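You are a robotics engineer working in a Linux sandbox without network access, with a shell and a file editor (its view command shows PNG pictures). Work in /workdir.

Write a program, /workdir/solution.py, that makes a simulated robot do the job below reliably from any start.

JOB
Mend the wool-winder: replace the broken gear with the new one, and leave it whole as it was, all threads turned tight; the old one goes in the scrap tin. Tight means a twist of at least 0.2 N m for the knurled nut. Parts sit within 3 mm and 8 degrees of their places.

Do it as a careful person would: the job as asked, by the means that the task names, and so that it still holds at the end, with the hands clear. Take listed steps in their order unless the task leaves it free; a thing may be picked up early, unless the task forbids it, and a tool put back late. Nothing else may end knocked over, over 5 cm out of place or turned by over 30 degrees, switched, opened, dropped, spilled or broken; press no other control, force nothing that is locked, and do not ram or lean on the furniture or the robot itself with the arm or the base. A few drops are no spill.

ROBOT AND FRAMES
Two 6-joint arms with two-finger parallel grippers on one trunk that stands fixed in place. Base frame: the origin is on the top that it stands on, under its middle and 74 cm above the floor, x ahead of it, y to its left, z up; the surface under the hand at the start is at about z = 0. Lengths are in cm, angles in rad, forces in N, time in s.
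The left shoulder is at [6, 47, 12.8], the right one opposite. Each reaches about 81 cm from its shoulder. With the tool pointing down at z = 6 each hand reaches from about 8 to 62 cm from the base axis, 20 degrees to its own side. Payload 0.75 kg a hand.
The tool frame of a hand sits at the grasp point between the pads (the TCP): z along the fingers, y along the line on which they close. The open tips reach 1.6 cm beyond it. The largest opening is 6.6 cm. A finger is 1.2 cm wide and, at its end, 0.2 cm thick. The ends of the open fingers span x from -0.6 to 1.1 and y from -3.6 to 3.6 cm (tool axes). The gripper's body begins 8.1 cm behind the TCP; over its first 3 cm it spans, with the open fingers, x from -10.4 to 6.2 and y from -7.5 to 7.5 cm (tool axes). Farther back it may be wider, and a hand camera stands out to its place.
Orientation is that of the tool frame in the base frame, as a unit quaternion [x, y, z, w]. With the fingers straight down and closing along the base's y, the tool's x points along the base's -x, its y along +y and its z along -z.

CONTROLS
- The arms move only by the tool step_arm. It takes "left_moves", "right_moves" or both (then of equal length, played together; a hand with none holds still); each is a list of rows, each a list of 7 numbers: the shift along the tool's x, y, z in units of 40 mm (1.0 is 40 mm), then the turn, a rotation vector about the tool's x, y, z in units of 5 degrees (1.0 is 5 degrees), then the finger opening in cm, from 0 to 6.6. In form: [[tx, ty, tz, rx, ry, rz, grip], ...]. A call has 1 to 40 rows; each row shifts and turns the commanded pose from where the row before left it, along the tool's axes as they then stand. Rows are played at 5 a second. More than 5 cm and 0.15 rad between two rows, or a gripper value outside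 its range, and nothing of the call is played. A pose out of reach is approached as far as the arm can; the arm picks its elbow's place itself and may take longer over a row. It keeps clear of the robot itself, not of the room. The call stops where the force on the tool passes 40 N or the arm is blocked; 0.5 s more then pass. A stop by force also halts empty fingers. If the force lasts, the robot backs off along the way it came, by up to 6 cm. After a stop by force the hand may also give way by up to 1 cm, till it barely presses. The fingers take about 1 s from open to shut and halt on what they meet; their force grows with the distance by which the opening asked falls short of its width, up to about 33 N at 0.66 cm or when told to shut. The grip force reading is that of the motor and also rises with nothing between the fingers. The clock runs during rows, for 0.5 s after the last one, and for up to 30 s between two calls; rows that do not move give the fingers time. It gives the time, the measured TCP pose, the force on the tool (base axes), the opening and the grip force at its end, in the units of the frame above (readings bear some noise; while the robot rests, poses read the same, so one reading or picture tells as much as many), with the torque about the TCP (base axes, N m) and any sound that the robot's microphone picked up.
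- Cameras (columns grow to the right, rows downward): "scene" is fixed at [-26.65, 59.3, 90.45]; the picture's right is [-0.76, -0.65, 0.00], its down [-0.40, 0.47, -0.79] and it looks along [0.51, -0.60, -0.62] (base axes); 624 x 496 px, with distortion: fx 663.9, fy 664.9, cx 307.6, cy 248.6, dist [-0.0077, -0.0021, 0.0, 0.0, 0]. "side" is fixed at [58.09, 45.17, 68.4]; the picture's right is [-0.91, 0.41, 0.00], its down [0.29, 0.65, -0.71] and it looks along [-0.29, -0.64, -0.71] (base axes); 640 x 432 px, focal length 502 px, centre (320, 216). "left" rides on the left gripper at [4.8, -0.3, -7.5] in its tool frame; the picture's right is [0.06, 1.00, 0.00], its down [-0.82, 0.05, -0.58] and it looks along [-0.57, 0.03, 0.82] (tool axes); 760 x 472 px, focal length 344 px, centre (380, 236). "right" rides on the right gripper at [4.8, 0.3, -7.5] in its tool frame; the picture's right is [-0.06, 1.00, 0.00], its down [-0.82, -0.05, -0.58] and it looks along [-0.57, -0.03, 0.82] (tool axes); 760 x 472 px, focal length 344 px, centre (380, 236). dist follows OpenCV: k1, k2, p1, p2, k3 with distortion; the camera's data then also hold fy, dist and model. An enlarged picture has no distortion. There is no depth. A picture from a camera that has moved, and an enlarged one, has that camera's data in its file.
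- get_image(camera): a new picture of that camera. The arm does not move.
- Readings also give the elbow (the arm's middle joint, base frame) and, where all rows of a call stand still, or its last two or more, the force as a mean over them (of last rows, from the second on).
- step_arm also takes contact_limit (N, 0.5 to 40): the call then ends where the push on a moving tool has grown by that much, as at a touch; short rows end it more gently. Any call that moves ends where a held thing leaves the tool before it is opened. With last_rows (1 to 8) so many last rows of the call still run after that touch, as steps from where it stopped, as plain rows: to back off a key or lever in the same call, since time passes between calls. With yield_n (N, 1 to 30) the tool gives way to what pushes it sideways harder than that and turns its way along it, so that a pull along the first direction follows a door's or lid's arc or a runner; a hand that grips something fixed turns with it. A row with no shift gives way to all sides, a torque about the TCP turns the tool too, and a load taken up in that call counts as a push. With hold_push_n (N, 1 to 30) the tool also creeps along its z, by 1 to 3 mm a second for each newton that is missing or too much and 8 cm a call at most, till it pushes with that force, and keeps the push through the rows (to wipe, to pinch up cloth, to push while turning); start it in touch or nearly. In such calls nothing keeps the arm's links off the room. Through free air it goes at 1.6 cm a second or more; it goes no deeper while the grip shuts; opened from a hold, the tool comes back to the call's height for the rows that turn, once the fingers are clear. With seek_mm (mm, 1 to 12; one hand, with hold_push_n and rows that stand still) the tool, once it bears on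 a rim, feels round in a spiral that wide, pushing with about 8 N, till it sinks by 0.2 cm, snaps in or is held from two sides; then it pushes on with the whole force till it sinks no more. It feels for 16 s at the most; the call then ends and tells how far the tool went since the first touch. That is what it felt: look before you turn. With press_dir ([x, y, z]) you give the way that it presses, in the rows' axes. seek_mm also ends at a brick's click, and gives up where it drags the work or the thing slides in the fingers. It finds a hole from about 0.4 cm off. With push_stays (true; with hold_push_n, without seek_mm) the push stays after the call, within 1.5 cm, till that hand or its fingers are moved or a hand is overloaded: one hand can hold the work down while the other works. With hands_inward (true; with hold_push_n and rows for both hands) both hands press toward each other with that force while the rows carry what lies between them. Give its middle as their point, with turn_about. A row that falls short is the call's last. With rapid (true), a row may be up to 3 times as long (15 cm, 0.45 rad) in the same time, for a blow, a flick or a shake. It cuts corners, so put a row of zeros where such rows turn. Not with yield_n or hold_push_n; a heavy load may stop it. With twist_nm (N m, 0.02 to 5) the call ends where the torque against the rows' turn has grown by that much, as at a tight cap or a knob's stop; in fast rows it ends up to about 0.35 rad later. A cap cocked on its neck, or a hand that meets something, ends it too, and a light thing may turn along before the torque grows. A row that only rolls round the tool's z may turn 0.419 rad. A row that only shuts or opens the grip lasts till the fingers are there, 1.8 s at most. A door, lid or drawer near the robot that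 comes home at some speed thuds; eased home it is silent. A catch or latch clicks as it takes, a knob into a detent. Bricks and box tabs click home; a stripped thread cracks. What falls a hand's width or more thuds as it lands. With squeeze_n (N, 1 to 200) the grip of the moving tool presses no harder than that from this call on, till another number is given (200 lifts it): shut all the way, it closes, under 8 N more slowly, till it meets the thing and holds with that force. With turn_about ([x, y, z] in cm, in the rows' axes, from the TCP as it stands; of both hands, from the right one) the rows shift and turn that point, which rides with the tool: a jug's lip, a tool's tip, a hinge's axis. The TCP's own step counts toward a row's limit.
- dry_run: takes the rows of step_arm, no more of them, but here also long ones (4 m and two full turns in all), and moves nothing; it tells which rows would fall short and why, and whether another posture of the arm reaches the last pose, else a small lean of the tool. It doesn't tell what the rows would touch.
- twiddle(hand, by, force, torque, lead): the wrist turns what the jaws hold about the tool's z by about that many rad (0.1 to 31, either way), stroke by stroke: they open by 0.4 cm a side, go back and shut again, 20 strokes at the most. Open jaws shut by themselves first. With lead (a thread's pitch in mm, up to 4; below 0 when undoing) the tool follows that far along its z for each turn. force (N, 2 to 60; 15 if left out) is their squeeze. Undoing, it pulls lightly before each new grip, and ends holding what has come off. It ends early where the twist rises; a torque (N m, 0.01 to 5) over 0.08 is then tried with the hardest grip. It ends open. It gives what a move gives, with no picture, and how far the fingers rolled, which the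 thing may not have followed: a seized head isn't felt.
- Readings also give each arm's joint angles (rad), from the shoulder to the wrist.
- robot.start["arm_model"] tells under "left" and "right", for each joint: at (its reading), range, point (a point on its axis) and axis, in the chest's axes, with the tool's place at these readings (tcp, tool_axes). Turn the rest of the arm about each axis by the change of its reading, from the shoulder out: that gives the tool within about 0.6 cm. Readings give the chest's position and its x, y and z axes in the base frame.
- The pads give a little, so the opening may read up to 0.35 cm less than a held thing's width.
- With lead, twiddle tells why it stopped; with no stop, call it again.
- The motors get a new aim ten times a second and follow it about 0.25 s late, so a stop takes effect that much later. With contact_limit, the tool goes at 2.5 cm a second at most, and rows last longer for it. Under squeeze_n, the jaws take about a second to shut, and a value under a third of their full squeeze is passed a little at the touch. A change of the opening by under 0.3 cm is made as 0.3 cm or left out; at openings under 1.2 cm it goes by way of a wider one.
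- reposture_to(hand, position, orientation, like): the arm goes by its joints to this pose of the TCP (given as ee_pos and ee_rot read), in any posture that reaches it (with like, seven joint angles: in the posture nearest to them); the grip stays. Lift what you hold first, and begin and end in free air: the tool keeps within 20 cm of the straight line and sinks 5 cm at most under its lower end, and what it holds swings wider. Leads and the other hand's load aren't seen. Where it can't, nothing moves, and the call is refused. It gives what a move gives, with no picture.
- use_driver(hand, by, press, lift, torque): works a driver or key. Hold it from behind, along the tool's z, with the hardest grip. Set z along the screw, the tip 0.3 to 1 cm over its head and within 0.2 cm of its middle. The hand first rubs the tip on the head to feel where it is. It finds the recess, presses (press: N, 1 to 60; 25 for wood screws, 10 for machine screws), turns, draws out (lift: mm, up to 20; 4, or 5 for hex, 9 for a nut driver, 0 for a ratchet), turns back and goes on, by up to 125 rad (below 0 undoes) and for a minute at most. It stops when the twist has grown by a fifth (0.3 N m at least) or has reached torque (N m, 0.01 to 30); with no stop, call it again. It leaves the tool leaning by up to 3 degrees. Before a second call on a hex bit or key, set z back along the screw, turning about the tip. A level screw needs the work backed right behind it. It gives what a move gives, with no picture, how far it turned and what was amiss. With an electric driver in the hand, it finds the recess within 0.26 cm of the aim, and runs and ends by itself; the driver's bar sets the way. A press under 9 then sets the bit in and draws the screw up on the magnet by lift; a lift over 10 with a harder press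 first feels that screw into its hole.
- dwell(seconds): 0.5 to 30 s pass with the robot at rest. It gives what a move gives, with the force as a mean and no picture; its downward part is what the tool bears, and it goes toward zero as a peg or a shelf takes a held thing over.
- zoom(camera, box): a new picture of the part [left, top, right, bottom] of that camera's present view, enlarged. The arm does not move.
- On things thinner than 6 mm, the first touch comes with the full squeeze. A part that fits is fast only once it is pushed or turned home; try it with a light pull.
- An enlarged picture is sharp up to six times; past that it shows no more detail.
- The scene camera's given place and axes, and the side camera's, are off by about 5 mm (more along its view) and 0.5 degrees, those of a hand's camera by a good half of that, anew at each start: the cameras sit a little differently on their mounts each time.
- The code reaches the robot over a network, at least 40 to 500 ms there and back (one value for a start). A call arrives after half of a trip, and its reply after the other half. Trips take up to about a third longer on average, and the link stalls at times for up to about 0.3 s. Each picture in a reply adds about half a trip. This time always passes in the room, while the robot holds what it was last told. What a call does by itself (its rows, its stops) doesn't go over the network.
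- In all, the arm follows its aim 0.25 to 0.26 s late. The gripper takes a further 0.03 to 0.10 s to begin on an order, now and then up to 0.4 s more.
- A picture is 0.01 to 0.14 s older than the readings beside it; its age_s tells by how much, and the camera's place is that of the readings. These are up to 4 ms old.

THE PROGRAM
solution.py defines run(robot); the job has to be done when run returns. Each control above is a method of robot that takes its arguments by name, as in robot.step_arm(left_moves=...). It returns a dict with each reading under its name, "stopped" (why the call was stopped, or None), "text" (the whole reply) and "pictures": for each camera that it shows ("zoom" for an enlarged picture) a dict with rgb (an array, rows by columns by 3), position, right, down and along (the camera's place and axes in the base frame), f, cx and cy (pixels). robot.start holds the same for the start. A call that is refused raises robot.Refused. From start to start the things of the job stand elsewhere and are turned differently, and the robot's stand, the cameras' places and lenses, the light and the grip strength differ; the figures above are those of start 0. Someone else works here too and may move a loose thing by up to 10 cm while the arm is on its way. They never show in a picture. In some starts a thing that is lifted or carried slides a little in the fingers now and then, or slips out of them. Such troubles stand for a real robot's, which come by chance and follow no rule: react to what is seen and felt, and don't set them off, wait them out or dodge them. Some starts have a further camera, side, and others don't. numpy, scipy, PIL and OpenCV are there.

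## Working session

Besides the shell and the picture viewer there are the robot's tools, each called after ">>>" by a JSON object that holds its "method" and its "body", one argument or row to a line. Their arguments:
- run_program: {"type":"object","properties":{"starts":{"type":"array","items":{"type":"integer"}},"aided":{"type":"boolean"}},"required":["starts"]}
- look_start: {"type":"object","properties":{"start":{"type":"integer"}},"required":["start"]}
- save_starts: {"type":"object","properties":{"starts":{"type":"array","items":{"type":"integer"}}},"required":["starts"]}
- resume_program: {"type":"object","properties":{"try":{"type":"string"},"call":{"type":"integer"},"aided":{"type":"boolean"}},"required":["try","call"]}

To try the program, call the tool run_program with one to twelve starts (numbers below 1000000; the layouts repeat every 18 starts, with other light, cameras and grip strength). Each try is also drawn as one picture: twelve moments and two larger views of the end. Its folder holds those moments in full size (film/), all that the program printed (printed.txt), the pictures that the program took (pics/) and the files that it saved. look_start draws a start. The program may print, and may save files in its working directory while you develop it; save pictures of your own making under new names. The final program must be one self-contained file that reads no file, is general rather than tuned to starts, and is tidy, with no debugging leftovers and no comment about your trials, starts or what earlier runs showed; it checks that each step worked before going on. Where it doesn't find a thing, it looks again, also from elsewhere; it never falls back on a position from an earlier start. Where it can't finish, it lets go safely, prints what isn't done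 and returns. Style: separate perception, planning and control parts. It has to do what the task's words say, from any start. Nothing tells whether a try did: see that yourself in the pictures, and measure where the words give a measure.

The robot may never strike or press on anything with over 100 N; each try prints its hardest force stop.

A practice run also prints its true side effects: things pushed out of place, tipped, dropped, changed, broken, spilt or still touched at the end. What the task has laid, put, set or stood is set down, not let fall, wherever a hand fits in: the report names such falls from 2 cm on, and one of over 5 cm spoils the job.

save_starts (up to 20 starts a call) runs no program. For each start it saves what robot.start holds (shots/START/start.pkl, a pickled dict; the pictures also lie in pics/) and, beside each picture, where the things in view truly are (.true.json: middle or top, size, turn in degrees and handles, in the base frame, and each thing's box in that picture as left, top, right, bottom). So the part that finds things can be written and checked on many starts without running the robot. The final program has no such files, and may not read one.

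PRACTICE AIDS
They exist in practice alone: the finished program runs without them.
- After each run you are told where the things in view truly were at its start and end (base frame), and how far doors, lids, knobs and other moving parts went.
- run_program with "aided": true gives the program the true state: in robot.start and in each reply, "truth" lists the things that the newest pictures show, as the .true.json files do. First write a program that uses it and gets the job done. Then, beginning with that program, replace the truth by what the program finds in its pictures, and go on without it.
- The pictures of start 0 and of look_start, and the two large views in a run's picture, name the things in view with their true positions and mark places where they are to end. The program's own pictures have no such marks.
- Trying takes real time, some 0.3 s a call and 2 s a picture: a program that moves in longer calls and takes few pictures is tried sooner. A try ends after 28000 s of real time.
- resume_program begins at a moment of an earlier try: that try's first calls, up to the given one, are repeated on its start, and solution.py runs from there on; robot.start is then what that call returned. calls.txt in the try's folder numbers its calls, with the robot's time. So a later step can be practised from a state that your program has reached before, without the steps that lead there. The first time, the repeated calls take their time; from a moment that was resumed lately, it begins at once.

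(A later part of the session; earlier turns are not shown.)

```bash
cd /workdir && cat src/c_view.py src/d_fingers.py
```

```text
# ======================================================================================
# Perception: pictures, and fitting solids to their outlines
# ======================================================================================

# Colours as (log brightness, log red/green, log blue/green) against the grey board,
# each with its spread.
COLOURS = {
    "board": ((0.0, 0.0, 0.0), (0.5, 0.10, 0.12)),
    "green": ((-0.25, -0.40, -0.17), (0.55, 0.16, 0.14)),
    "post": ((-0.55, -0.50, -0.20), (0.60, 0.25, 0.18)),
    "cream": ((0.40, 0.0, -0.03), (0.35, 0.08, 0.13)),
    "white": ((0.55, -0.02, 0.08), (0.32, 0.08, 0.10)),
    "orange": ((-0.15, 0.62, -0.80), (0.50, 0.20, 0.35)),
    "red": ((-0.25, 1.15, 0.10), (0.50, 0.35, 0.25)),
    "blue": ((0.0, -0.52, 0.33), (0.50, 0.22, 0.16)),
    "brass": ((-0.10, 0.20, -0.85), (0.55, 0.14, 0.32)),
    "yellow": ((0.05, 0.12, -1.00), (0.45, 0.13, 0.35)),
    "wood": ((0.25, 0.16, -0.28), (0.45, 0.10, 0.20)),
    "steel": ((0.35, 0.0, 0.03), (0.45, 0.13, 0.18)),
    "slate": ((-0.35, -0.03, 0.12), (0.55, 0.10, 0.14)),
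    "hole": ((-0.9, 0.0, 0.0), (0.70, 0.50, 0.60)),
    "black": ((-1.3, 0.0, 0.03), (0.60, 0.20, 0.20)),
    "any": ((0.0, 0.0, 0.0), (0.90, 3.00, 3.00)),
}
COLOUR_INDEX = {name: i for i, name in enumerate(COLOURS)}
COLOUR_MEAN = np.array([c[0] for c in COLOURS.values()])
COLOUR_SPREAD = np.array([c[1] for c in COLOURS.values()])
BRIGHT_GREYS = [COLOUR_INDEX[name] for name in ("cream", "white", "steel")]
UNKNOWN = -1
NARROW, WIDE = (10, 6, 3.5, 2.2), (22, 14, 8, 5, 3, 2.2)


def tone(rgb):
    rgb = rgb + 4.0
    return np.log(np.stack([rgb.mean(-1), rgb[..., 0] / rgb[..., 1], rgb[..., 2] / rgb[..., 1]], -1))


def board_tone(rgb):
    """The tone of the commonest dull grey in a picture."""
    tones = tone(cv2.resize(rgb, None, fx=0.2, fy=0.2, interpolation=cv2.INTER_AREA)).reshape(-1, 3)
    tones = tones[(tones[:, 0] > 4.1) & (np.abs(tones[:, 1] - 0.04) < 0.14) & (np.abs(tones[:, 2] + 0.13) < 0.2)]
    if len(tones) < 50:
        return np.array([4.8, 0.04, -0.13])
    centre = np.array([np.percentile(tones[:, 0], 35), *np.median(tones[:, 1:], 0)])
    for _ in range(4):
        weight = np.exp(-0.5 * np.sum(((tones - centre) / (0.15, 0.04, 0.05)) ** 2, 1)) + 1e-9
        centre = weight @ tones / weight.sum()
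    return centre


class View:
    """One picture with its pinhole camera. The camera's axes are right, down and along."""

    def __init__(self, picture):
        self.rgb = np.asarray(picture["rgb"], np.float32)
        self.height, self.width = self.rgb.shape[:2]
        self.f = np.array([picture["f"], picture.get("fy", picture["f"])])
        self.centre = np.array([picture["cx"], picture["cy"]]) - 0.5
        u, _, vt = np.linalg.svd(np.c_[picture["right"], picture["down"], picture["along"]])
        self.camera = Pose(picture["position"], u @ vt)
        self.grey = board_tone(self.rgb)
        self.hidden = np.zeros((self.height, self.width), bool)

    def local(self, points):
        return (points - self.camera.p) @ self.camera.R

    def pixels(self, points):
        seen = self.local(points)
        return seen[..., :2] / np.maximum(seen[..., 2:], 1e-3) * self.f + self.centre

    def rays(self, pixels):
        return unit(np.c_[(pixels - self.centre) / self.f, np.ones(len(pixels))]) @ self.camera.R.T

    def sample(self, pixels):
        pixels = np.asarray(pixels, np.float32)
        return cv2.remap(self.rgb, pixels[..., 0], pixels[..., 1], cv2.INTER_LINEAR, borderMode=cv2.BORDER_REPLICATE)

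    def cells(self, pixels):
        """The rows and columns of pixels, held within the picture."""
        return (np.clip(pixels[..., 1] + 0.5, 0, self.height - 1).astype(int),
                np.clip(pixels[..., 0] + 0.5, 0, self.width - 1).astype(int))

    def sees(self, pixels, margin=3):
        inside = np.all((pixels >= margin) & (pixels < (self.width - margin, self.height - margin)), -1)
        return inside & ~self.hidden[self.cells(pixels)]

    def misfit(self, rgb, colour):
        """Squared distance, in spreads, between pixel values and colours of the table above."""
        return np.sum(((tone(rgb) - self.grey - COLOUR_MEAN[colour]) / COLOUR_SPREAD[colour]) ** 2, -1)

    def likeness(self, colour):
        """For each pixel, how much it looks like a colour, from 0 to 1."""
        if colour not in BRIGHT_GREYS:
            return np.exp(-self.misfit(self.rgb, colour) / 6)
        tones = tone(self.rgb) - self.grey
        hue = np.sum(((tones - COLOUR_MEAN[colour]) / COLOUR_SPREAD[colour])[..., 1:] ** 2, -1)
        return np.clip(0.3 + 1.4 * tones[..., 0], 0, 1) * np.exp(-hue / 8)


def cast(bodies, eye, rays, skip=None):
    """Distance and colour of the first solid along each ray."""
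    depth, colour = np.full(len(rays), np.inf), np.full(len(rays), COLOUR_INDEX["board"])
    for body in bodies:
        near = np.flatnonzero(np.linalg.norm(np.cross(rays, body.pose(body.middle) - eye), axis=1) < body.radius + 0.3)
        origin, local = body.pose.inv()(eye), rays[near] @ body.pose.R
        for solid in body.solids if len(near) else ():
            t = solid.hit(origin, local)
            if skip is not None:
                t[skip[near] == id(solid)] = np.inf
            first = t < depth[near]
            depth[near[first]], colour[near[first]] = t[first], COLOUR_INDEX.get(solid.colour, UNKNOWN)
    return depth, colour


def outline(eye, bodies, others, spacing):
    """Points of the bodies' outlines that can be seen from eye, the way out there, and the colours on both sides."""
    found = []
    for body in bodies:
        for solid in body.solids:
            if solid.edges and solid.colour:
                points, out = solid.outline(body.pose.inv()(eye), spacing)
                found.append((body.pose(points), out @ body.pose.R.T, np.full(len(out), id(solid)),
                              np.full(len(out), COLOUR_INDEX[solid.colour])))
    points, out, owner, inner = (np.concatenate(column) for column in zip(*found))
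    reach = np.linalg.norm(points - eye, axis=1)
    aside = out * np.minimum(reach, 40)[:, None]
    rays = unit(np.vstack([points - 0.002 * aside, points + 0.005 * aside]) - eye)
    depth, colour = (a.reshape(2, -1) for a in cast(bodies + others, eye, rays, np.tile(owner, 2)))
    keep = (depth[0] > reach - 0.15) & (depth[1] > reach - 0.4) & (colour[1] != inner) & (colour[1] != UNKNOWN)
    return points[keep], out[keep], inner[keep], colour[1][keep]


def find_edges(view, pixels, normal, inner, outer, reach):
    """For each outline point, the offset along its normal of the likeliest edge, and a weight."""
    step = 0.5 if reach <= 8 else 1.0
    side, span = int(2.5 / step), int(1 / step)
    offsets = np.arange(-int(reach / step) - side - 1, int(reach / step) + side + 2) * step
    line = pixels[:, None] + offsets[None, :, None] * normal[:, None]
    across = normal[:, None, ::-1] * (1, -1)
    profile = sum(view.sample(line + k * across) for k in (-1.2, 0, 1.2)) / 3
    index = np.arange(side, len(offsets) - side)
    change = (profile[:, index + span] - profile[:, index - span]) / np.exp(view.grey[0])
    shade = change.mean(-1, keepdims=True)
    strength = np.sqrt(shade[..., 0] ** 2 + 3 * np.sum((change - shade) ** 2, -1))
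    misfit = view.misfit(profile[:, index - side], inner[:, None])
    misfit = misfit + 0.5 * np.minimum(view.misfit(profile[:, index + side], outer[:, None]), 9)
    score = strength / (strength + 0.25) * np.exp(-misfit / 6 - 0.5 * (offsets[index] / reach) ** 2)
    score = (score * view.sees(line[:, index], 2))[:, 1:-1]
    middle = strength[:, 1:-1]
    score *= (middle >= strength[:, :-2]) & (middle > strength[:, 2:]) & (middle > 0.06)
    best, rows = score.argmax(1), np.arange(len(pixels))
    a, b, c = (strength[rows, best + k] for k in range(3))
    offset = offsets[index[best + 1]] + step * np.clip(0.5 * (a - c) / np.minimum(a - 2 * b + c, -1e-9), -1, 1)
    return offset, np.clip(score[rows, best] / 0.3, 0, 1) * (score[rows, best] > 0.05)


class Fit:
    """A motion of some bodies, with the share and the number of their outline points that then lie on edges."""

    def __init__(self, motion=None, share=0.0, count=0):
        self.motion, self.share, self.count = motion or Pose(), share, count

    @property
    def quality(self):
        return self.share * self.count / (self.count + 8)


def moved(bodies, motion):
    return [body.at(motion @ body.pose) for body in bodies]


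def fit_outline(view, bodies, others, slack, pivot, reaches=NARROW, spacing=0.2, behind=None):
    """Move bodies from their expected poses until their outlines lie on the picture's edges.

    slack gives how far they are likely to be shifted along x, y, z and turned about these axes through pivot.
    """
    state, prior = np.zeros(6), np.diag(1 / np.square(slack))
    motion, result = Pose(), Fit()
    for reach in reaches:
        points, out, inner, outer = outline(view.camera.p, moved(bodies, motion), others, spacing)
        keep = view.sees(view.pixels(points))
        if keep.sum() < 8:
            return Fit()
        points, out, inner = points[keep], out[keep], inner[keep]
        outer = np.full(len(inner), COLOUR_INDEX[behind]) if behind else outer[keep]
        sight, pixels = points - view.camera.p, view.pixels(points)
        normal = unit((np.cross(np.cross(sight, out), sight) @ view.camera.R)[:, :2] / view.f)
        offset, weight = find_edges(view, pixels, normal, inner, outer, reach)
        target, points = np.sum(pixels * normal, 1) + offset, motion.inv()(points)
        for scale in (reach, reach / 2, reach / 3, max(reach / 5, 0.7)):
            seen = view.local(motion(points))
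            error = target - np.sum(view.pixels(motion(points)) * normal, 1)
            pull = normal * view.f / seen[:, 2:]
            pull = np.c_[pull, -np.sum(pull * seen[:, :2], 1) / seen[:, 2]] @ view.camera.R.T
            jacobian = np.c_[pull, np.cross((points - pivot) @ motion.R.T, pull)]
            w = 0.25 * weight / (1 + (error / scale) ** 2) ** 2 / max(scale, 1.0) ** 2
            state += np.linalg.solve(jacobian.T @ (jacobian * w[:, None]) + prior,
                                     jacobian.T @ (w * error) - prior @ state)
            motion = Pose().turned(state[3:], pivot).shifted(state[:3])
        agree = (weight > 0) & (np.abs(error) < 1.5)
        result = Fit(motion, agree.mean(), int(agree.sum()))
    return result


def sweep(view, bodies, others, radius, turns, step):
    """Level motions within radius that lay the bodies on patches of their own colours, the best first."""
    centre, eye = bodies[0].pose.p, view.camera.p
    line = np.arange(-int(radius / step), int(radius / step) + 1) * step
    shifts = np.stack(np.meshgrid(line, line, [0.0]), -1).reshape(-1, 3)
    shifts = shifts[np.linalg.norm(shifts, axis=1) <= radius]
    coarse = np.stack(np.meshgrid(np.arange(2, view.width, 4), np.arange(2, view.height, 4)), -1)
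    covered = np.isfinite(cast(others, eye, view.rays(coarse.reshape(-1, 2)))[0]).reshape(coarse.shape[:2])
    free = ~view.hidden & (cv2.resize(covered.astype(np.float32), (view.width, view.height)) == 0)
    free[[0, -1]] = free[:, [0, -1]] = False
    blur, maps, found = 0.4 * step * view.f[0] / np.linalg.norm(centre - eye), {}, []
    for turn in turns:
        spin = Pose().turned(turn * UP, centre)
        points, out, inner, _ = outline(eye, moved(bodies, spin), [], 0.25)
        score, chosen = np.zeros(len(shifts)), np.linspace(0, len(points) - 1, min(len(points), 100)).astype(int)
        for colour in set(inner[chosen]):
            if colour not in maps:
                maps[colour] = cv2.GaussianBlur(view.likeness(colour), (0, 0), blur)
            k = chosen[inner[chosen] == colour]
            inside, outside = (view.cells(view.pixels((points[k] + way * step * out[k])[:, None] + shifts))
                               for way in (-0.45, 1.0))
            score += np.sum((maps[colour][inside] - maps[colour][outside]) * (free[inside] & free[outside]), 0)
        for _ in range(4):
            best = score.argmax()
            found.append((score[best] / len(chosen), spin.shifted(shifts[best])))
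            score[np.linalg.norm(shifts - shifts[best], axis=1) < 3 * step] = -1
    return [motion for _, motion in sorted(found, key=lambda f: -f[0])]


def search(view, bodies, others, radius, turns, step, slack):
    """The best fit of bodies anywhere within radius of their poses, turned by one of turns."""
    size = view.f[0] / np.linalg.norm(bodies[0].pose.p - view.camera.p)
    reaches = [reach for reach in WIDE if reach < max(2.2 * step * size, 6)]
    fits = []
    for motion in sweep(view, bodies, others, radius, turns, step)[:5]:
        fits.append(fit_outline(view, moved(bodies, motion), others, slack, motion(bodies[0].pose.p), reaches, step / 3))
        fits[-1].motion = fits[-1].motion @ motion
    return max(fits, key=lambda fit: fit.quality)


def tooth_phase(view, pose, teeth, others):
    """How far a gear's teeth are turned from the x axis of pose, and how clearly their bright ridges stand out."""
    steps = 16
    angle, radius = np.meshgrid(np.arange(teeth.count * steps) * teeth.pitch / steps,
                                teeth.root + np.array([0.12, 0.22, 0.32]))
    points = pose(teeth.centre + np.stack([radius * np.cos(angle), radius * np.sin(angle), 0 * angle], -1))
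    pixels, sight = view.pixels(points), points[1] - view.camera.p
    seen = view.sees(pixels).all(0) & (cast(others, view.camera.p, unit(sight))[0] > np.linalg.norm(sight, axis=1) - 0.3)
    whole = seen.reshape(teeth.count, steps).all(1)
    if whole.sum() < 4:
        return 0.0, 0.0
    red = np.log(view.sample(pixels)[..., 0] + 20).mean(0).reshape(teeth.count, steps)[whole]
    comb = sum(np.roll(red.mean(0), k) for k in (-1, 0, 0, 1)) / 4
    peak = comb.argmax()
    a, b, c = comb[np.arange(peak - 1, peak + 2) % steps]
    phase = (peak + 0.5 * (a - c) / min(a - 2 * b + c, -1e-9)) * teeth.pitch / steps
    return wrap(phase, teeth.pitch), b - comb.mean()


class Finger:
    """The outline of one finger in the tool's frame; way is the side of the tool's y that it is on."""

    colour, edges = "black", True

    def __init__(self, gap, way):
        def point(x, y, z):
            return np.array([x, way * (gap / 2 + y), z])

        self.way = way
        self.ridge = point(0.874, 0.242, 1.6), point(1.804, 2.216, -3.0)
        self.end = point(0.874, 0.0, 1.6), point(-0.094, 0.0, 1.6)
        self.heel = point(-0.094, 0.0, 1.6), point(-2.136, 0.567, -4.0)
        self.rest = [point(-3.2, 0.86, -7.0), point(0.0, 9.0, -7.0), point(3.07, 9.0, -5.0), point(3.07, 1.6, -5.0),
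                     point(1.804, 2.216, -3.0)]

    def skin(self):
        """The corners of the patch that the finger hides from the hand's camera."""
        return np.array([self.ridge[0], self.end[0], self.heel[0], *self.rest])

    def outline(self, eye, spacing):
        points, out = [], []
        for (a, b), first, last, count, way in ((self.ridge, 0.05, 0.6, 30, (1, self.way, 0)),
                                                (self.end, 0.2, 0.85, 10, (0, -self.way, 0)),
                                                (self.heel, 0.04, 0.85, 36, (0, -self.way, 0))):
            line = a + np.outer(np.linspace(first, last, count), b - a)
            normal = unit(np.cross(b - a, line - eye))
            points.append(line)
            out.append(normal * np.sign(normal @ way)[:, None])
        return np.vstack(points), np.vstack(out)

    def hit(self, eye, rays):
        return np.full(len(rays), np.inf)


def find_mount(view, nominal, gap):
    """Where the camera truly sits in the tool's frame, from the outline of the open fingers."""
    view.camera = nominal
    fingers, slack = [Body([Finger(gap, -1), Finger(gap, 1)])], (0.3, 0.2, 0.45, 0.004, 0.004, 0.004)
    fits = [fit_outline(view, fingers, [], slack, nominal.p, (reach, 16, 10, 6, 3, 2), behind="any")
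            for reach in (30, 18, 45)]
    best = max(fits, key=lambda fit: fit.share)
    return best.motion.inv() @ nominal, best.share


def hide_fingers(view, tool, gap):
    mask = np.zeros(view.hidden.shape, np.uint8)
    for way in (-1, 1):
        cv2.fillPoly(mask, [np.round(view.pixels(tool(Finger(gap, way).skin()))).astype(np.int32)], 1)
    view.hidden = cv2.dilate(mask, np.ones((9, 9), np.uint8)) > 0
```

```bash
cd /workdir && cat src/e_bench.py src/g_chain.py
```

```text
# ======================================================================================
# Perception: keeping track of the things on the bench
# ======================================================================================

class Trouble(Exception):
    """A step went wrong in a way that another attempt may put right."""


class Lost(Trouble):
    """A thing has to be looked for."""

    def __init__(self, thing):
        super().__init__("a thing is not where it was")
        self.thing = thing


def level(motion, about):
    """The part of a motion that shifts a point sideways and turns about the vertical."""
    return Pose().turned(motion.yaw * UP, about).shifted((motion(about) - about) * (1, 1, 0))


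class Bench:
    """Where everything is believed to be."""

    def __init__(self):
        self.base = Body(base_solids(), flat(35, 0, 0))
        self.board = Body(BOARD, flat(45, 0, 0, -np.pi / 2))
        self.rails = Body(RAILS, self.board.pose)
        self.leaflet = Body(LEAFLET, self.board.pose @ LEAFLET_AT)
        self.holder = Body(HOLDER, self.board.pose @ flat(*HOLDER_AT, BOARD_Z))
        self.tin = Body(tin_solids(), self.board.pose @ flat(*TIN_AT, BOARD_Z))
        self.parts = make_parts()
        for part in self.parts.values():
            part.pose = self.base.pose @ part.seat
        self.parts["new gear"].place = None

    def winder(self):
        return [self.base] + [part for part in self.parts.values() if part.place == "seat"]

    def things(self, *but):
        parts = [part for part in self.parts.values() if part.place not in (None, "hand")]
        return [t for t in [self.base, self.rails, self.leaflet, self.holder, self.tin] + parts if t not in but]

    def move(self, bodies, motion):
        for body in bodies:
            body.pose = motion @ body.pose


class Eyes:
    """Updates the bench, and each arm's idea of where it is, from pictures."""

    def __init__(self, link, arms, bench):
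        self.link, self.arms, self.bench = link, arms, bench

    def fixed_views(self):
        for camera in ("scene", "side"):
            if camera in self.link.robot.start["pictures"]:
                yield View(self.link.call("get_image", camera=camera)["pictures"][camera])

    def survey(self):
        """Find the winder and the board with a fixed camera, and get a first idea of where the new gear lies."""
        bench, gear, slack = self.bench, self.bench.parts["new gear"], (1.5, 1.5, 0.01, 0.002, 0.002, 0.1)
        board = [bench.board, bench.rails, bench.leaflet, bench.holder]
        for view in self.fixed_views():
            fit = search(view, bench.winder(), [], 35, circle(36), 1.0, slack)
            if fit.quality < 0.45:
                continue
            bench.move(bench.winder(), fit.motion)
            fit = search(view, board, bench.winder(), 30, np.radians(np.arange(-45, 46, 3)), 1.5, slack)
            if fit.quality < 0.3:
                continue
            bench.move(board + [bench.tin], fit.motion)
            gear.pose = bench.board.pose @ flat(0, -12, BOARD_Z)
            bench.move([gear], search(view, [gear], bench.things(), 40, [0.0], 0.6, slack).motion)
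            return
        raise Trouble("no fixed camera shows the winder on its board")

    def find_winder_again(self):
        bench = self.bench
        for view in self.fixed_views():
            fit = search(view, bench.winder(), [], 15, np.radians(np.arange(-50, 51, 10)), 1.0,
                         (1.5, 1.5, 0.01, 0.002, 0.002, 0.1))
            if fit.quality > 0.45:
                return bench.move(bench.winder(), fit.motion)

    def look(self, arm):
        """A picture from a hand's camera. What the hand holds is measured in it."""
        view = arm.look()
        view.screens = [hand_at(other.pose, other.gap) for other in self.arms if other is not arm]
        if arm.load:
            self.measure_load(arm, view)
            view.screens.append(arm.load.at(view.tool @ arm.hold))
        return view

    def measure_load(self, arm, view):
        part, slack = arm.load, (0.25, 0.25, 0.25, 0.02, 0.02, 0.04)
        part.pose = view.tool @ arm.first_hold
        fit = fit_outline(view, [part], [], slack, view.tool(PINCH), NARROW, behind="any")
        if fit.quality < 0.7:
            again = fit_outline(view, [part], [], np.multiply(slack, 3), view.tool(PINCH), WIDE, behind="any")
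            if again.quality > fit.quality + 0.1:
                fit, arm.first_hold = again, view.tool.inv() @ again.motion @ part.pose
        if fit.quality < 0.3:
            raise Trouble(f"the {part.name} does not lie in the hand as it should")
        part.pose = fit.motion @ part.pose
        self.find_teeth(view, part, [])
        arm.hold = view.tool.inv() @ part.pose

    def find_teeth(self, view, part, others):
        if part.teeth:
            phase, clarity = tooth_phase(view, part.pose, part.teeth, others)
            if clarity > 0.03:
                part.pose = part.pose @ flat(0, 0, 0, phase)

    def fix(self, arm, view):
        """Correct the arm's idea of its pose by where the picture shows the winder."""
        bench, winder = self.bench, self.bench.winder()
        others, pivot, doubt = bench.things(*winder) + view.screens, view.tool(PINCH), arm.doubt()
        slack = np.repeat([doubt, doubt / 30], 3)
        fit = fit_outline(view, winder, others, slack, pivot, NARROW if doubt < 0.3 else WIDE)
        if fit.quality < 0.6:
            again = search(view, winder, others, 12, np.radians(np.arange(-24, 25, 6)), 0.6, (1, 1, 1, 0.06, 0.06, 0.1))
            fit = again if again.quality > fit.quality + 0.1 else fit
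        if fit.quality < 0.4 or fit.count < 40:
            raise Trouble("the winder is not to be seen")
        shift = level(fit.motion, bench.base.pose.p)
        if doubt < 1 and (np.linalg.norm(shift(pivot) - pivot) > 2.5 or abs(shift.yaw) > 0.1):
            bench.move(winder, shift)
            raise Trouble("the winder has moved")
        arm.correct(view, fit.motion.inv())

    def locate(self, view, thing, radius=11):
        """Find a thing that stands free, at its expected pose or within radius of it."""
        others, slack = self.bench.things(thing) + view.screens, (0.6, 0.6, 0.3, 0.01, 0.01, 0.05)
        if getattr(thing, "teeth", None):
            slack = (0.6, 0.6, 0.5, 0.1, 0.1, 0.05)
        fit = fit_outline(view, [thing], others, slack, thing.pose.p, NARROW)
        if fit.quality < 0.7:
            turns = [0.0] if getattr(thing, "sides", 1) > 1 or thing is self.bench.holder else circle(36)
            again = search(view, [thing], others, radius, turns, 0.5, slack)
            fit = again if again.quality > fit.quality + 0.05 else fit
        if fit.quality < 0.45:
            return False
        thing.pose = fit.motion @ thing.pose
        if isinstance(thing, Part):
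            self.find_teeth(view, thing, others)
        return True

    def locate_on_seat(self, view, part, rise=0.1):
        """Measure a part that is on its seat, or up to about rise above it."""
        others = self.bench.things(part) + view.screens
        fit = fit_outline(view, [part], others, (0.05, 0.05, rise, 0.01, 0.01, 0.05), part.pose.p, NARROW)
        if fit.quality < 0.4:
            return False
        part.pose = fit.motion @ part.pose
        self.find_teeth(view, part, others)
        return True

    def watch(self, arm, thing):
        """Look at a thing that the hand is close to. It is trouble if it is far from where it was expected."""
        view, before = self.look(arm), thing.pose
        if thing in self.bench.winder():
            self.fix(arm, view)
            if thing is not self.bench.base:
                self.locate_on_seat(view, thing)
        elif not self.locate(view, thing):
            raise Lost(thing)
        elif np.linalg.norm(thing.pose.p - before.p) > 3 or (getattr(thing, "sides", 2) == 1
                                                             and abs(wrap(thing.pose.yaw - before.yaw)) > 0.2):
            raise Trouble("a thing has been moved")
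        return view

    def mesh(self, view):
        """The turn, in the winder's frame, at which the idler's teeth fit between those of its neighbours."""
        bench, votes = self.bench, 0j
        for teeth in (LARGE_TEETH, SMALL_TEETH):
            others = bench.things(bench.base) + view.screens + [Body(hub_solids(teeth), bench.base.pose)]
            phase, clarity = tooth_phase(view, bench.base.pose, teeth, others)
            votes -= clarity * np.exp(-1j * teeth.count * phase)
        return votes


# ======================================================================================
# Planning: what an arm can reach
# ======================================================================================

DOWN = np.diag([-1.0, 1.0, -1.0])
OPEN = 6.6
PINCH = np.array([0.3, 0.0, 0.9])        # the middle of the finger pads' ends, in the tool's frame
FINGER_END = np.array([0.39, 0.0, 1.6])


def tool_at(position, yaw=0.0, lean=(0.0, 0.0, 0.0)):
    """The tool pointing down and then turned by lean; at yaw 0 it closes along the base's y."""
    return Pose(position, rot(lean) @ rot_z(yaw) @ DOWN)


def yaw_and_lean(tool):
    axis = np.cross(-UP, tool.R[:, 2])
    lean = unit(axis) * np.arctan2(np.linalg.norm(axis), -tool.R[2, 2])
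    return Pose(R=rot(-lean) @ tool.R @ DOWN).yaw, lean


def difference(to, origin):
    return np.r_[to.p - origin.p, rotvec(to.R @ origin.R.T)]


def displaced(pose, twist):
    return Pose(pose.p + twist[:3], rot(twist[3:]) @ pose.R)


def finger_blocks(gap):
    """Boxes around the two fingers, in the tool's frame."""
    blocks, g = [], gap / 2
    for x0, x1, y0, y1, z0, z1 in ((-0.6, 1.1, 0, 0.6, 0.6, 1.6), (-1.0, 1.4, 0, 1.2, -0.6, 0.6),
                                   (-1.6, 1.7, 0, 2.0, -2.4, -0.6), (-2.4, 2.4, 0, 2.8, -4.8, -2.4),
                                   (-3.2, 3.1, -1, 3.4, -8.1, -4.8)):
        blocks += [Block(None, (x0, g + y0, z0), (x1, g + y1, z1)), Block(None, (x0, -g - y1, z0), (x1, -g - y0, z1))]
    return blocks


HAND_BLOCKS = [Block(None, (-3.5, -8.0, -12.0), (3.5, 8.0, -7.6)), Block(None, (-11.0, -2.8, -14.5), (-3.0, 2.8, -7.6)),
               Block(None, (3.0, -2.8, -12.5), (6.8, 2.8, -6.5)), Block(None, (-3.7, -4.5, -24.0), (3.7, 4.5, -12.0))]


@functools.lru_cache(maxsize=None)
def hand_shape(gap):
    return Body(finger_blocks(gap) + HAND_BLOCKS)


def hand_at(tool, gap):
    return hand_shape(round(gap, 1)).at(tool)


class Chain:
    """The kinematics of one arm."""

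    JOINTS = [0, 1, 3, 4, 5, 6]

    def __init__(self, model, chest):
        self.points = chest(np.array(model["point"])[self.JOINTS])
        self.axes = unit(np.array(model["axis"])[self.JOINTS]) @ chest.R.T
        self.angles = np.array(model["at"])[self.JOINTS]
        self.roll_limit, self.bend_limit = model["range"][6][1], model["range"][5][1]
        u, _, vt = np.linalg.svd(np.transpose(model["tool_axes"]))
        self.tool = chest @ Pose(model["tcp"], u @ vt)
        self.shoulder, elbow, wrist = self.points[[1, 2, 4]]
        self.upper, self.fore = np.linalg.norm(elbow - self.shoulder), np.linalg.norm(wrist - elbow)
        self.wrist = self.tool.inv()(wrist)

    def forward(self, angles):
        """The tool's pose and its Jacobian."""
        frame, points, axes = Pose(), [], []
        for point, axis, turn in zip(self.points, self.axes, angles - self.angles):
            points.append(frame(point))
            axes.append(frame.R @ axis)
            frame = frame @ Pose().turned(axis * turn, point)
        tool = frame @ self.tool
        return tool, np.r_[np.cross(axes, tool.p - points).T, np.transpose(axes)]

    def bearing(self, point):
        return np.arctan2(*(point - self.shoulder)[1::-1])

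    def posture(self, tool):
        """The shoulder's distance from the wrist, the wrist's bend, and its roll (0 with the camera inward)."""
        wrist = tool(self.wrist)
        span = np.linalg.norm(wrist - self.shoulder)
        sag = np.arccos(np.clip((span ** 2 + self.fore ** 2 - self.upper ** 2) / (2 * span * self.fore), -1, 1))
        slope = np.arcsin((wrist - self.shoulder)[2] / span) - sag
        forearm = tool.R.T @ rot_z(self.bearing(wrist)) @ [np.cos(slope), 0.0, np.sin(slope)]
        return span, np.arccos(forearm[2]), np.arctan2(-forearm[1], -forearm[0])

    def reaches(self, tool, spare=1.0):
        span, bend, roll = self.posture(tool)
        return (20 < span < self.upper + self.fore - spare and 0.4 < bend < self.bend_limit - 0.1
                and abs(roll) < self.roll_limit - 0.1 * spare)

    def between(self, start, end):
        """Poses along a straight line, with the hand turning the way that its wrist allows."""
        (yaw_a, lean_a), (yaw_b, lean_b) = yaw_and_lean(start), yaw_and_lean(end)
        swing = self.bearing(end(self.wrist)) - self.bearing(start(self.wrist))
        swing += self.posture(end)[2] - self.posture(start)[2]
        turn = swing + wrap(yaw_b - yaw_a - swing)
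        count = max(1, int(np.ceil(max(abs(turn) / 0.3, np.linalg.norm(end.p - start.p) / 3))))
        return [tool_at(start.p + t * (end.p - start.p), yaw_a + t * turn, lean_a + t * (lean_b - lean_a))
                for t in np.arange(1, count + 1) / count]
```

```bash
cd /workdir && cat src/h_plan.py src/i_arm.py
```

```text
# ======================================================================================
# Planning: grasps, places to put things, and routes
# ======================================================================================

PITCHES = (0.0, 0.2, -0.2, 0.4, -0.4, 0.6, -0.6)
HOLD_SPOTS = [(-3.6, BRIDGE_TOP), (-2.6, BRIDGE_TOP), (0.5, BRIDGE_TOP), (5.6, BRIDGE_TOP), (NUT_X[1] + 0.7, 6.3),
              (10.6, BRIDGE_TOP)]


def room(movers, things, limit):
    """The least distance from the movers to the things or the board, or limit if that is less."""
    for mover in movers:
        skin = mover.skin()
        limit = min(limit, skin[:, 2].min() - BOARD_Z)
        for thing in things:
            if np.linalg.norm(mover.pose(mover.middle) - thing.pose(thing.middle)) < mover.radius + thing.radius + limit:
                limit = min(thing.nearest(skin, limit), mover.nearest(thing.skin(), limit))
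    return limit


def hand_fits(tool, gap, things):
    return all(room([hand_at(tool.shifted(rise * UP), gap)], things, 1.0) > 0.35 for rise in (0.5, 2.5))


def opening(part):
    return min(OPEN, part.width + 1.8)


def effort(arm, tool, rise):
    """How awkward a pose is for an arm that must also rise from it; infinite if it can't be done."""
    low, high = arm.as_read(tool), arm.as_read(tool.shifted(rise * UP))
    if not (arm.chain.reaches(low, 1.5) and arm.chain.reaches(high, 1.0)):
        return np.inf
    span, _, roll = arm.chain.posture(low)
    return 0.3 * abs(roll) + 0.15 * max(span - 54, 0) + 0.15 * max(30 - span, 0)


def askew(tool, bench):
    """A cost for not closing across the winder, from where the hand's camera sees it best."""
    return 0.8 * abs(tool.R[:, 1] @ bench.base.pose.R[:, 0])


def cheapest(options, works):
    """Of (cost, option) pairs, the cheapest whose option works."""
    for cost, option in sorted(options, key=lambda pair: pair[0]):
        if cost < np.inf and works(option):
            return cost, option
    return np.inf, None


def grasp_on(part, turn, pitch):
    """The tool's pose in a part's frame."""
    tool = Pose(R=rot_z(turn) @ DOWN @ rot([0.0, pitch, 0.0]))
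    height = part.tips + 0.7 * np.cos(pitch) + 0.6 * abs(np.sin(pitch))
    return tool.shifted(height * UP - tool([part.pad, 0.0, PINCH[2]]))


def rise_from(part):
    """How far a part must rise to be free of where it is."""
    return {"seat": part.clear, "holder": 2.0, "tin": 2.6}.get(part.place, 1.0) + 0.6


def plan_grasp(bench, arm, part, pitch):
    options, things = [], bench.things()
    for turn in circle(max(part.sides, 2)):
        grasp = grasp_on(part, turn, pitch)
        tool = part.pose @ grasp
        cost = effort(arm, tool, max(rise_from(part), part.top - part.tips + 0.6))
        options.append((cost + askew(tool, bench) * (part.place == "seat"), grasp))
    return cheapest(options, lambda grasp: hand_fits(part.pose @ grasp, opening(part), things))


class Target:
    """Where a part is to go, as an offset from a thing. entry and clear are as for a part's seat."""

    def __init__(self, place, anchor, offset, entry=0.0, clear=0.0):
        self.place, self.anchor, self.offset, self.entry, self.clear = place, anchor, offset, entry, clear

    @property
    def pose(self):
        return self.anchor.pose @ self.offset


def plan_target(bench, arm, part, grasp, place):
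    """The best turn at which to put a part on its seat, in the holder or in the tin."""
    rest = NUT_FREE if part.fit == "thread" else 0.0
    anchor, offset, entry, clear = {
        "seat": (bench.base, part.seat.shifted(rest * UP), part.entry - rest, part.clear - rest),
        "holder": (bench.holder, flat(0, 0, HOLDER_SEAT), 2.0, 2.0),
        "tin": (bench.tin, flat(0, 0, TIN_FLOOR), 0.0, 2.6)}[place]
    options, things = [], bench.things(part)
    for turn in circle(part.sides):
        target = Target(place, anchor, offset @ flat(0, 0, 0, turn), entry, clear)
        tool = target.pose @ grasp
        options.append((effort(arm, tool, clear + 0.6) + askew(tool, bench) * (place == "seat"), target))
    gap = min(OPEN, part.width + (0.4 if place == "tin" else 1.2))
    return cheapest(options, lambda target: hand_fits(target.pose @ grasp, gap, things))


def plan_parking(bench, arm, part, grasp, reserved=(), other=None):
    """A bare place on the board for a part; with other, one that this other arm reaches too."""
    things = bench.things(part) + list(reserved)
    taken = cKDTree(bench.board.pose.inv()(np.vstack([thing.skin() for thing in things]))[:, :2])
    grid = np.stack(np.meshgrid(np.arange(-32, 33, 2.0), np.arange(-23, 4, 1.5), [BOARD_Z]), -1).reshape(-1, 3)
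    spots = bench.board.pose(grid)
    cost = 0.04 * np.linalg.norm(spots - part.pose.p, axis=1) + 100 * (spots[:, 0] < 19)
    for user, limit in ((arm, 52), (other, 52)):
        if user:
            cost += 0.3 * np.maximum(np.linalg.norm((spots - user.chain.shoulder)[:, :2], axis=1) - limit, 0)
    footprint, options = np.unique(part.points.round(1) * (1, 1, 0), axis=0), []
    for turn in circle(24) if part.sides == 1 else [0.0]:
        points = (grid[:, None] + footprint @ rot_z(turn).T)[..., :2]
        free = np.minimum(taken.query(points)[0], 1.5 + np.min((35, 25) - np.abs(points), -1)).min(1)
        crowded = 0.6 * np.maximum(4.5 - free, 0) + 100 * (free < 2.2)
        options += [(total, spot, turn) for total, spot in zip(cost + crowded, grid) if total < 100]
    targets = []
    for total, spot, turn in sorted(options, key=lambda option: option[0])[:300 if part.sides == 1 else 40]:
        for extra in circle(min(part.sides, 12)):
            target = Target("board", bench.board, flat(*spot, turn + extra), 0.0, 1.0)
            targets.append((total + effort(arm, target.pose @ grasp, part.top - part.tips + 1.5), target))
    return cheapest(targets, lambda target: hand_fits(target.pose @ grasp, opening(part), things))


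def keep_free(bench, arms):
    """The room that small parts must leave on the board while the bridge has yet to be put down."""
    bridge = bench.parts["bridge"]
    if bridge.place != "seat" or bench.parts["new gear"].place == "seat":
        return []
    _, target = plan_parking(bench, nearer(arms, bridge.pose.p), bridge, grasp_on(bridge, 0.0, 0.0))
    return [bridge.at(target.pose)] if target else []


def plan_hold(bench, arm, part, puller):
    """A pose in which shut fingers press the winder down while the other hand, at puller, pulls a part off."""
    winder, things = bench.base.pose, bench.things()
    way = np.sign(winder.R[:, 0] @ (part.pose.p - arm.chain.shoulder))
    crank = bench.parts["crank"]
    spots = HOLD_SPOTS + [(LARGE_X, HUB_TOP + crank.top)] * (crank.place == "seat")
    pulling = [hand_at(puller.shifted(rise * UP), opening(part)) for rise in (0, 3, 7)]
    options = []
    for (x, z), heading, tilt, turn in itertools.product(spots, np.radians([-40, -20, 0, 20, 40]),
                                                         (0.35, 0.52, 0.7), circle(8)):
        if way * (part.seat.p[0] - x) > 3:
            yaw = winder.yaw + heading + np.pi * (way < 0)
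            tool = tool_at([0, 0, 0], yaw + turn, tilt * np.cross(-UP, rot_z(yaw)[:, 0]))
            tool = tool.shifted(winder([x, 0, z]) - tool(FINGER_END))
            options.append((effort(arm, tool, 3) + 2 * tilt + abs(heading) + 0.15 * abs(part.seat.p[0] - x), tool))
    return cheapest(options, lambda tool: room([hand_at(tool, 0)], pulling, 2.0) > 1.0
                    and room([hand_at(tool.shifted(1.3 * UP), 0)], things, 1.0) > 0.7)


class Move:
    """One arm's taking of a part to a target; hold is the other hand's pose if the part has to be pulled off."""

    def __init__(self, arm, grasp, target, hold=None):
        self.arm, self.grasp, self.target, self.hold = arm, grasp, target, hold


def plan_move(bench, arms, part, place):
    """The easiest way to take a part to a place, or else to where the other arm can take it on."""
    reserved = [] if part.name == "bridge" else keep_free(bench, arms)
    for relay in (False, True):
        best, best_cost = None, np.inf
        for pitch, (arm, other) in itertools.product(PITCHES, (arms, arms[::-1])):
            cost = 4 * abs(pitch)
            if cost >= best_cost or (pitch and part.fit == "thread") or (abs(pitch) > 0.4 and part.top < 1.5):
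                continue
            extra, grasp = plan_grasp(bench, arm, part, pitch)
            cost, hold = cost + extra, None
            if cost >= best_cost:
                continue
            if relay or place == "board":
                extra, target = plan_parking(bench, arm, part, grasp, reserved, other if relay else None)
            else:
                extra, target = plan_target(bench, arm, part, grasp, place)
            cost += extra
            if cost < best_cost and part.fit == "push" and part.place == "seat":
                extra, hold = plan_hold(bench, other, part, part.pose @ grasp)
                cost += extra
            if cost < best_cost:
                best, best_cost = Move(arm, grasp, target, hold), cost
        if best:
            return best
    raise Trouble(f"no arm can take the {part.name}")


def within_reach(arm, tool):
    """The pose, leaning away from the shoulder as far as it must for the arm to get there."""
    axis = np.cross(-UP, rot_z(arm.chain.bearing(tool.p))[:, 0])
    for lean in np.arange(0, 1.0, 0.05):
        leaning = tool.turned(lean * axis, tool.p)
        if arm.chain.posture(arm.as_read(leaning))[0] < arm.chain.upper + arm.chain.fore - 0.8:
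            break
    return leaning


def plan_route(arm, goal, things, margin=1.8):
    """The lowest way to a pose, or to just above it, on which the hand and its load keep clear of all things."""
    shapes = [hand_at(Pose(), max(arm.gap, arm.grip))] + ([arm.load.at(arm.hold)] if arm.load else [])
    poses, heights = [arm.pose] + arm.chain.between(arm.pose, goal), []
    for pose in poses:
        for _ in range(25):
            lack = margin - room(moved(shapes, within_reach(arm, pose)), things, margin)
            if lack <= 0:
                break
            pose = pose.shifted(max(lack, 0.4) * UP)
        heights.append(pose.p[2])
    heights = np.array(heights)
    lifted = np.where(heights > [pose.p[2] for pose in poses], heights, 0)
    cruise = np.maximum(heights, np.maximum(np.r_[0, lifted[:-1]], np.r_[lifted[1:], 0]))
    cruise = np.minimum(np.maximum.accumulate(cruise), np.maximum.accumulate(cruise[::-1])[::-1])
    route = [Pose([*pose.p[:2], z], pose.R) for pose, z in zip(poses + [goal], [*cruise, heights[-1]])]
    return [within_reach(arm, pose) for pose in route]


def viewpoint(arm, point, height):
    """A pose from which a hand's camera has a good view of a point."""
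    yaw = arm.chain.bearing(point)
    return within_reach(arm, tool_at([*(point - 0.25 * height * rot_z(yaw)[:, 0] + 2 * rot_z(yaw)[:, 0])[:2], height], yaw))


def nearer(arms, point):
    return min(arms, key=lambda arm: np.linalg.norm(point - arm.chain.shoulder))


def resting_pose(arm):
    way = np.sign(arm.chain.shoulder[1])
    position = np.array([30.0, 40.0 * way, 23.0])
    return tool_at(position, arm.chain.bearing(position) - 0.6 * way)


# ======================================================================================
# Control: one arm
# ======================================================================================

JOINT_SCATTER = np.array([1.3, 2.2, 2.0, 2.5, 2.0, 2.5]) / 1000
JOINT_LAG = np.array([[-4, -27, -10, -4, -4, -4], [4, 9, 10, 4, 4, 4]]) / 1000   # when turning back, and on
SAG = 0.5
FINE, ROUGH = (0.06, 0.15, 0.01), (0.15, 0.3, 0.02)   # how near a pose: sideways, in height, in angle


def joints_to_move(jacobian, miss, within):
    """The joint turns that best remove a miss. Each joint that breaks free lands a little off, so few are used."""
    scale = 1 / np.array([within[0], within[0], within[1], within[2], within[2], within[2]])
    weighted, wanted = jacobian * scale[:, None], miss * scale
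    best, best_cost = np.zeros(6), np.inf
    for pattern in range(1, 64):
        used = np.array([pattern >> j & 1 for j in range(6)], bool)
        turns = np.zeros(6)
        turns[used] = np.linalg.lstsq(weighted[:, used], wanted, rcond=None)[0]
        cost = np.sum((weighted @ turns - wanted) ** 2) + np.sum((weighted * JOINT_SCATTER)[:, used] ** 2)
        if cost < best_cost:
            best, best_cost = turns, cost
    return best


def is_within(miss, within, factor=1.0):
    return np.all(np.array([np.hypot(*miss[:2]), abs(miss[2]), np.linalg.norm(miss[3:])]) < np.multiply(within, factor))


class Link:
    """The robot and its latest readings."""

    def __init__(self, robot):
        self.robot, self.readings = robot, dict(robot.start)

    def call(self, name, **arguments):
        try:
            reply = getattr(self.robot, name)(**arguments)
        except self.robot.Refused as refusal:
            raise Trouble(f"refused: {refusal}")
        self.readings.update(reply)
        return reply


class Arm:
    """Moves one hand to true poses, allowing for joint friction and for the error of its readings."""

    def __init__(self, link, side):
        self.link, self.side = link, side
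        start = link.robot.start
        self.chain = Chain(start["arm_model"][side], Pose(start["chest position"], np.transpose(start["chest axes"])))
        self.command, self.grip, self.lag = self.read(), OPEN, JOINT_LAG.copy()
        self.nominal_mount = self.read().inv() @ View(start["pictures"][side]).camera
        self.mount = self.nominal_mount
        self.error, self.fixed_at = np.zeros(6), None
        self.load = self.hold = self.first_hold = None    # the part in the hand, and its pose in the tool's frame

    def reading(self, name):
        return self.link.readings[f"{self.side}_{name}"]

    @property
    def gap(self):
        return self.reading("finger_gap")

    @property
    def force(self):
        return np.array(self.reading("contact_force"))

    def read(self):
        return Pose(self.reading("ee_pos"), Rotation.from_quat(self.reading("ee_rot")).as_matrix())

    @property
    def pose(self):
        return displaced(self.read(), self.error)

    def as_read(self, pose):
        return displaced(pose, -self.error)

    def jacobian(self):
        return self.chain.forward(np.array(self.reading("joint angles"))[Chain.JOINTS])[1]

    @property
    def focus(self):
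        """The point in the tool's frame that has to be placed well."""
        return self.hold.p if self.load else PINCH

    def miss(self, goal):
        pose = self.pose
        return np.r_[goal(self.focus) - pose(self.focus), rotvec(goal.R @ pose.R.T)]

    def look(self):
        view = View(self.link.call("get_image", camera=self.side)["pictures"][self.side])
        view.read = view.camera @ self.nominal_mount.inv()
        view.tool = displaced(view.read, self.error)
        view.camera = view.tool @ self.mount
        hide_fingers(view, view.tool, self.gap)
        return view

    def calibrate_mount(self):
        view = View(self.link.call("get_image", camera=self.side)["pictures"][self.side])
        self.mount, share = find_mount(view, self.nominal_mount, self.gap)
        return share > 0.6

    def doubt(self):
        """How far the hand may be from where it is thought to be."""
        if self.fixed_at is None:
            return 2.0
        change = difference(self.read(), self.fixed_at)
        return min(0.15 + 0.03 * np.linalg.norm(change[:3]) + 0.1 * np.linalg.norm(change[3:]), 0.8)

    def correct(self, view, motion):
        """Take note that a picture was taken from a pose that differs by motion from the one believed."""
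        view.camera, view.tool = motion @ view.camera, motion @ view.tool
        self.error, self.fixed_at = difference(view.tool, view.read), view.read
        if self.load:
            self.load.pose = view.screens[-1].pose = view.tool @ self.hold

    def play(self, rows, end, **options):
        """Play rows that bring the commanded pose to end. Tells whether they were stopped by the twist."""
        for first in range(0, len(rows), 40):
            reply = self.link.call("step_arm", **{self.side + "_moves": rows[first:first + 40]}, **options)
            if reply["stopped"] or "out of reach" in reply["text"]:
                self.command = self.read()
                if reply["stopped"] and "twist_nm" in options:
                    return True
                raise Trouble(reply["stopped"] or "a pose is out of reach")
        self.command = end
        return False

    def row(self, shift=(0, 0, 0), turn=(0, 0, 0)):
        return [*(float(s) / 4 for s in shift), *(float(t) / 5 for t in np.degrees(turn)), float(self.grip)]

    def send(self, commands, step, rest=0, **options):
        rows, at = [], self.command
        for command in commands:
            turn = rotvec(at.R.T @ command.R)
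            count = int(np.ceil(max(np.linalg.norm(command.p - at.p) / step, np.linalg.norm(turn) / 0.145) - 1e-6))
            rows += [self.row((at.R @ rot(turn * k / count)).T @ (command.p - at.p) / count, turn / count)
                     for k in range(count)]
            at = command
        self.play(rows + [self.row()] * max(rest, not rows), at, **options)

    def travel(self, route):
        self.send([self.as_read(pose).shifted(SAG * UP) for pose in route], step=3.2)

    def nudge(self, goal, within=FINE, step=0.8, free=True, rest=0):
        """A short straight move, with each joint commanded past its goal by what its friction holds back."""
        start, jacobian = self.read(), self.jacobian()
        at_focus = jacobian + np.r_[np.cross(jacobian[3:].T, start.R @ self.focus).T, np.zeros((3, 6))]
        needed = joints_to_move(at_focus, self.miss(goal), within)
        ahead, middle = np.linalg.solve(jacobian, difference(self.command, start)), self.lag.mean(0)
        still = middle + 0.6 * (np.clip(ahead, *self.lag) - middle)
        lead = np.where(needed == 0, still, np.where(needed > 0, self.lag[1], self.lag[0]))
        commands = [displaced(start, jacobian @ (needed + lead))]
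        if free and np.linalg.norm((jacobian @ needed)[:3]) > 0.6:
            commands.insert(0, displaced(start, jacobian @ (middle + 0.8 * (lead - middle))))
        self.send(commands, step, rest)
        if free:
            ahead = np.linalg.solve(self.jacobian(), difference(self.command, self.read()))
            for j in np.flatnonzero(needed):
                way = int(needed[j] > 0)
                change = np.clip(ahead[j] - self.lag[way, j], -0.01, 0.01)
                self.lag[way, j] += 0.35 * change
                self.lag[:, j] += 0.15 * change
            self.lag = np.clip(self.lag, JOINT_LAG - 0.014, JOINT_LAG + 0.014)

    def settle(self, goal, within=FINE, tries=6):
        """Nudge through free air until the hand is close to a pose."""
        for attempt in range(tries):
            if is_within(self.miss(goal), within, 1 + 0.08 * attempt):
                return
            self.nudge(goal, within)

    def relax(self):
        """Stop pushing on whatever the hand touches."""
        self.send([displaced(self.read(), self.jacobian() @ self.lag.mean(0))], step=1.0)

    def slide(self, distance, push, stride=0.4, line=None, force=34):
        """Go straight up, or down for a negative distance. Tells whether the hand got there.

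        It gives up when its aim leads it by push, or at this force. Without a line to keep to it gives way sideways.
        """
        way, start, stuck = np.sign(distance), self.pose, 0.0
        while True:
            pose = self.pose
            left = abs(distance) - way * (pose.p[2] - start.p[2])
            if left < 0.1:
                return True
            if stuck > push or (stuck > 0.3 and -way * self.force[2] > force):
                return False
            lead, R = stuck + min(left, stride), (line or start).R
            aim = np.array([*(line or pose)(self.focus)[:2], pose(self.focus)[2] + way * lead])
            self.nudge(Pose(aim - R @ self.focus, R), (0.06, 0.08, 0.012), free=False)
            stuck = max(lead - way * (self.pose.p[2] - pose.p[2]), 0.0)

    def wiggle(self, radius, twist):
        """Circle the command sideways, and rock it about the vertical, keeping up the push."""
        middle, about = self.command, self.command(self.focus)
        ring = [middle.turned(twist * np.sin(angle) * UP, about).shifted(radius * rot_z(angle)[:, 0])
                for angle in circle(8)]
        self.send(ring + [middle], step=1.0)

    @property
    def roll(self):
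        return self.chain.posture(self.command)[2]

    def roll_to(self, roll, per_row=0.41, **options):
        """Turn the last joint alone. Tells whether the twist stopped it."""
        turn = self.roll - roll
        count = max(1, int(np.ceil(abs(turn) / per_row)))
        return self.play([self.row(turn=(0, 0, turn / count))] * count, self.command @ flat(0, 0, 0, turn), **options)

    def set_grip(self, gap, **options):
        self.grip = gap
        self.play([self.row()], self.command, **options)
```

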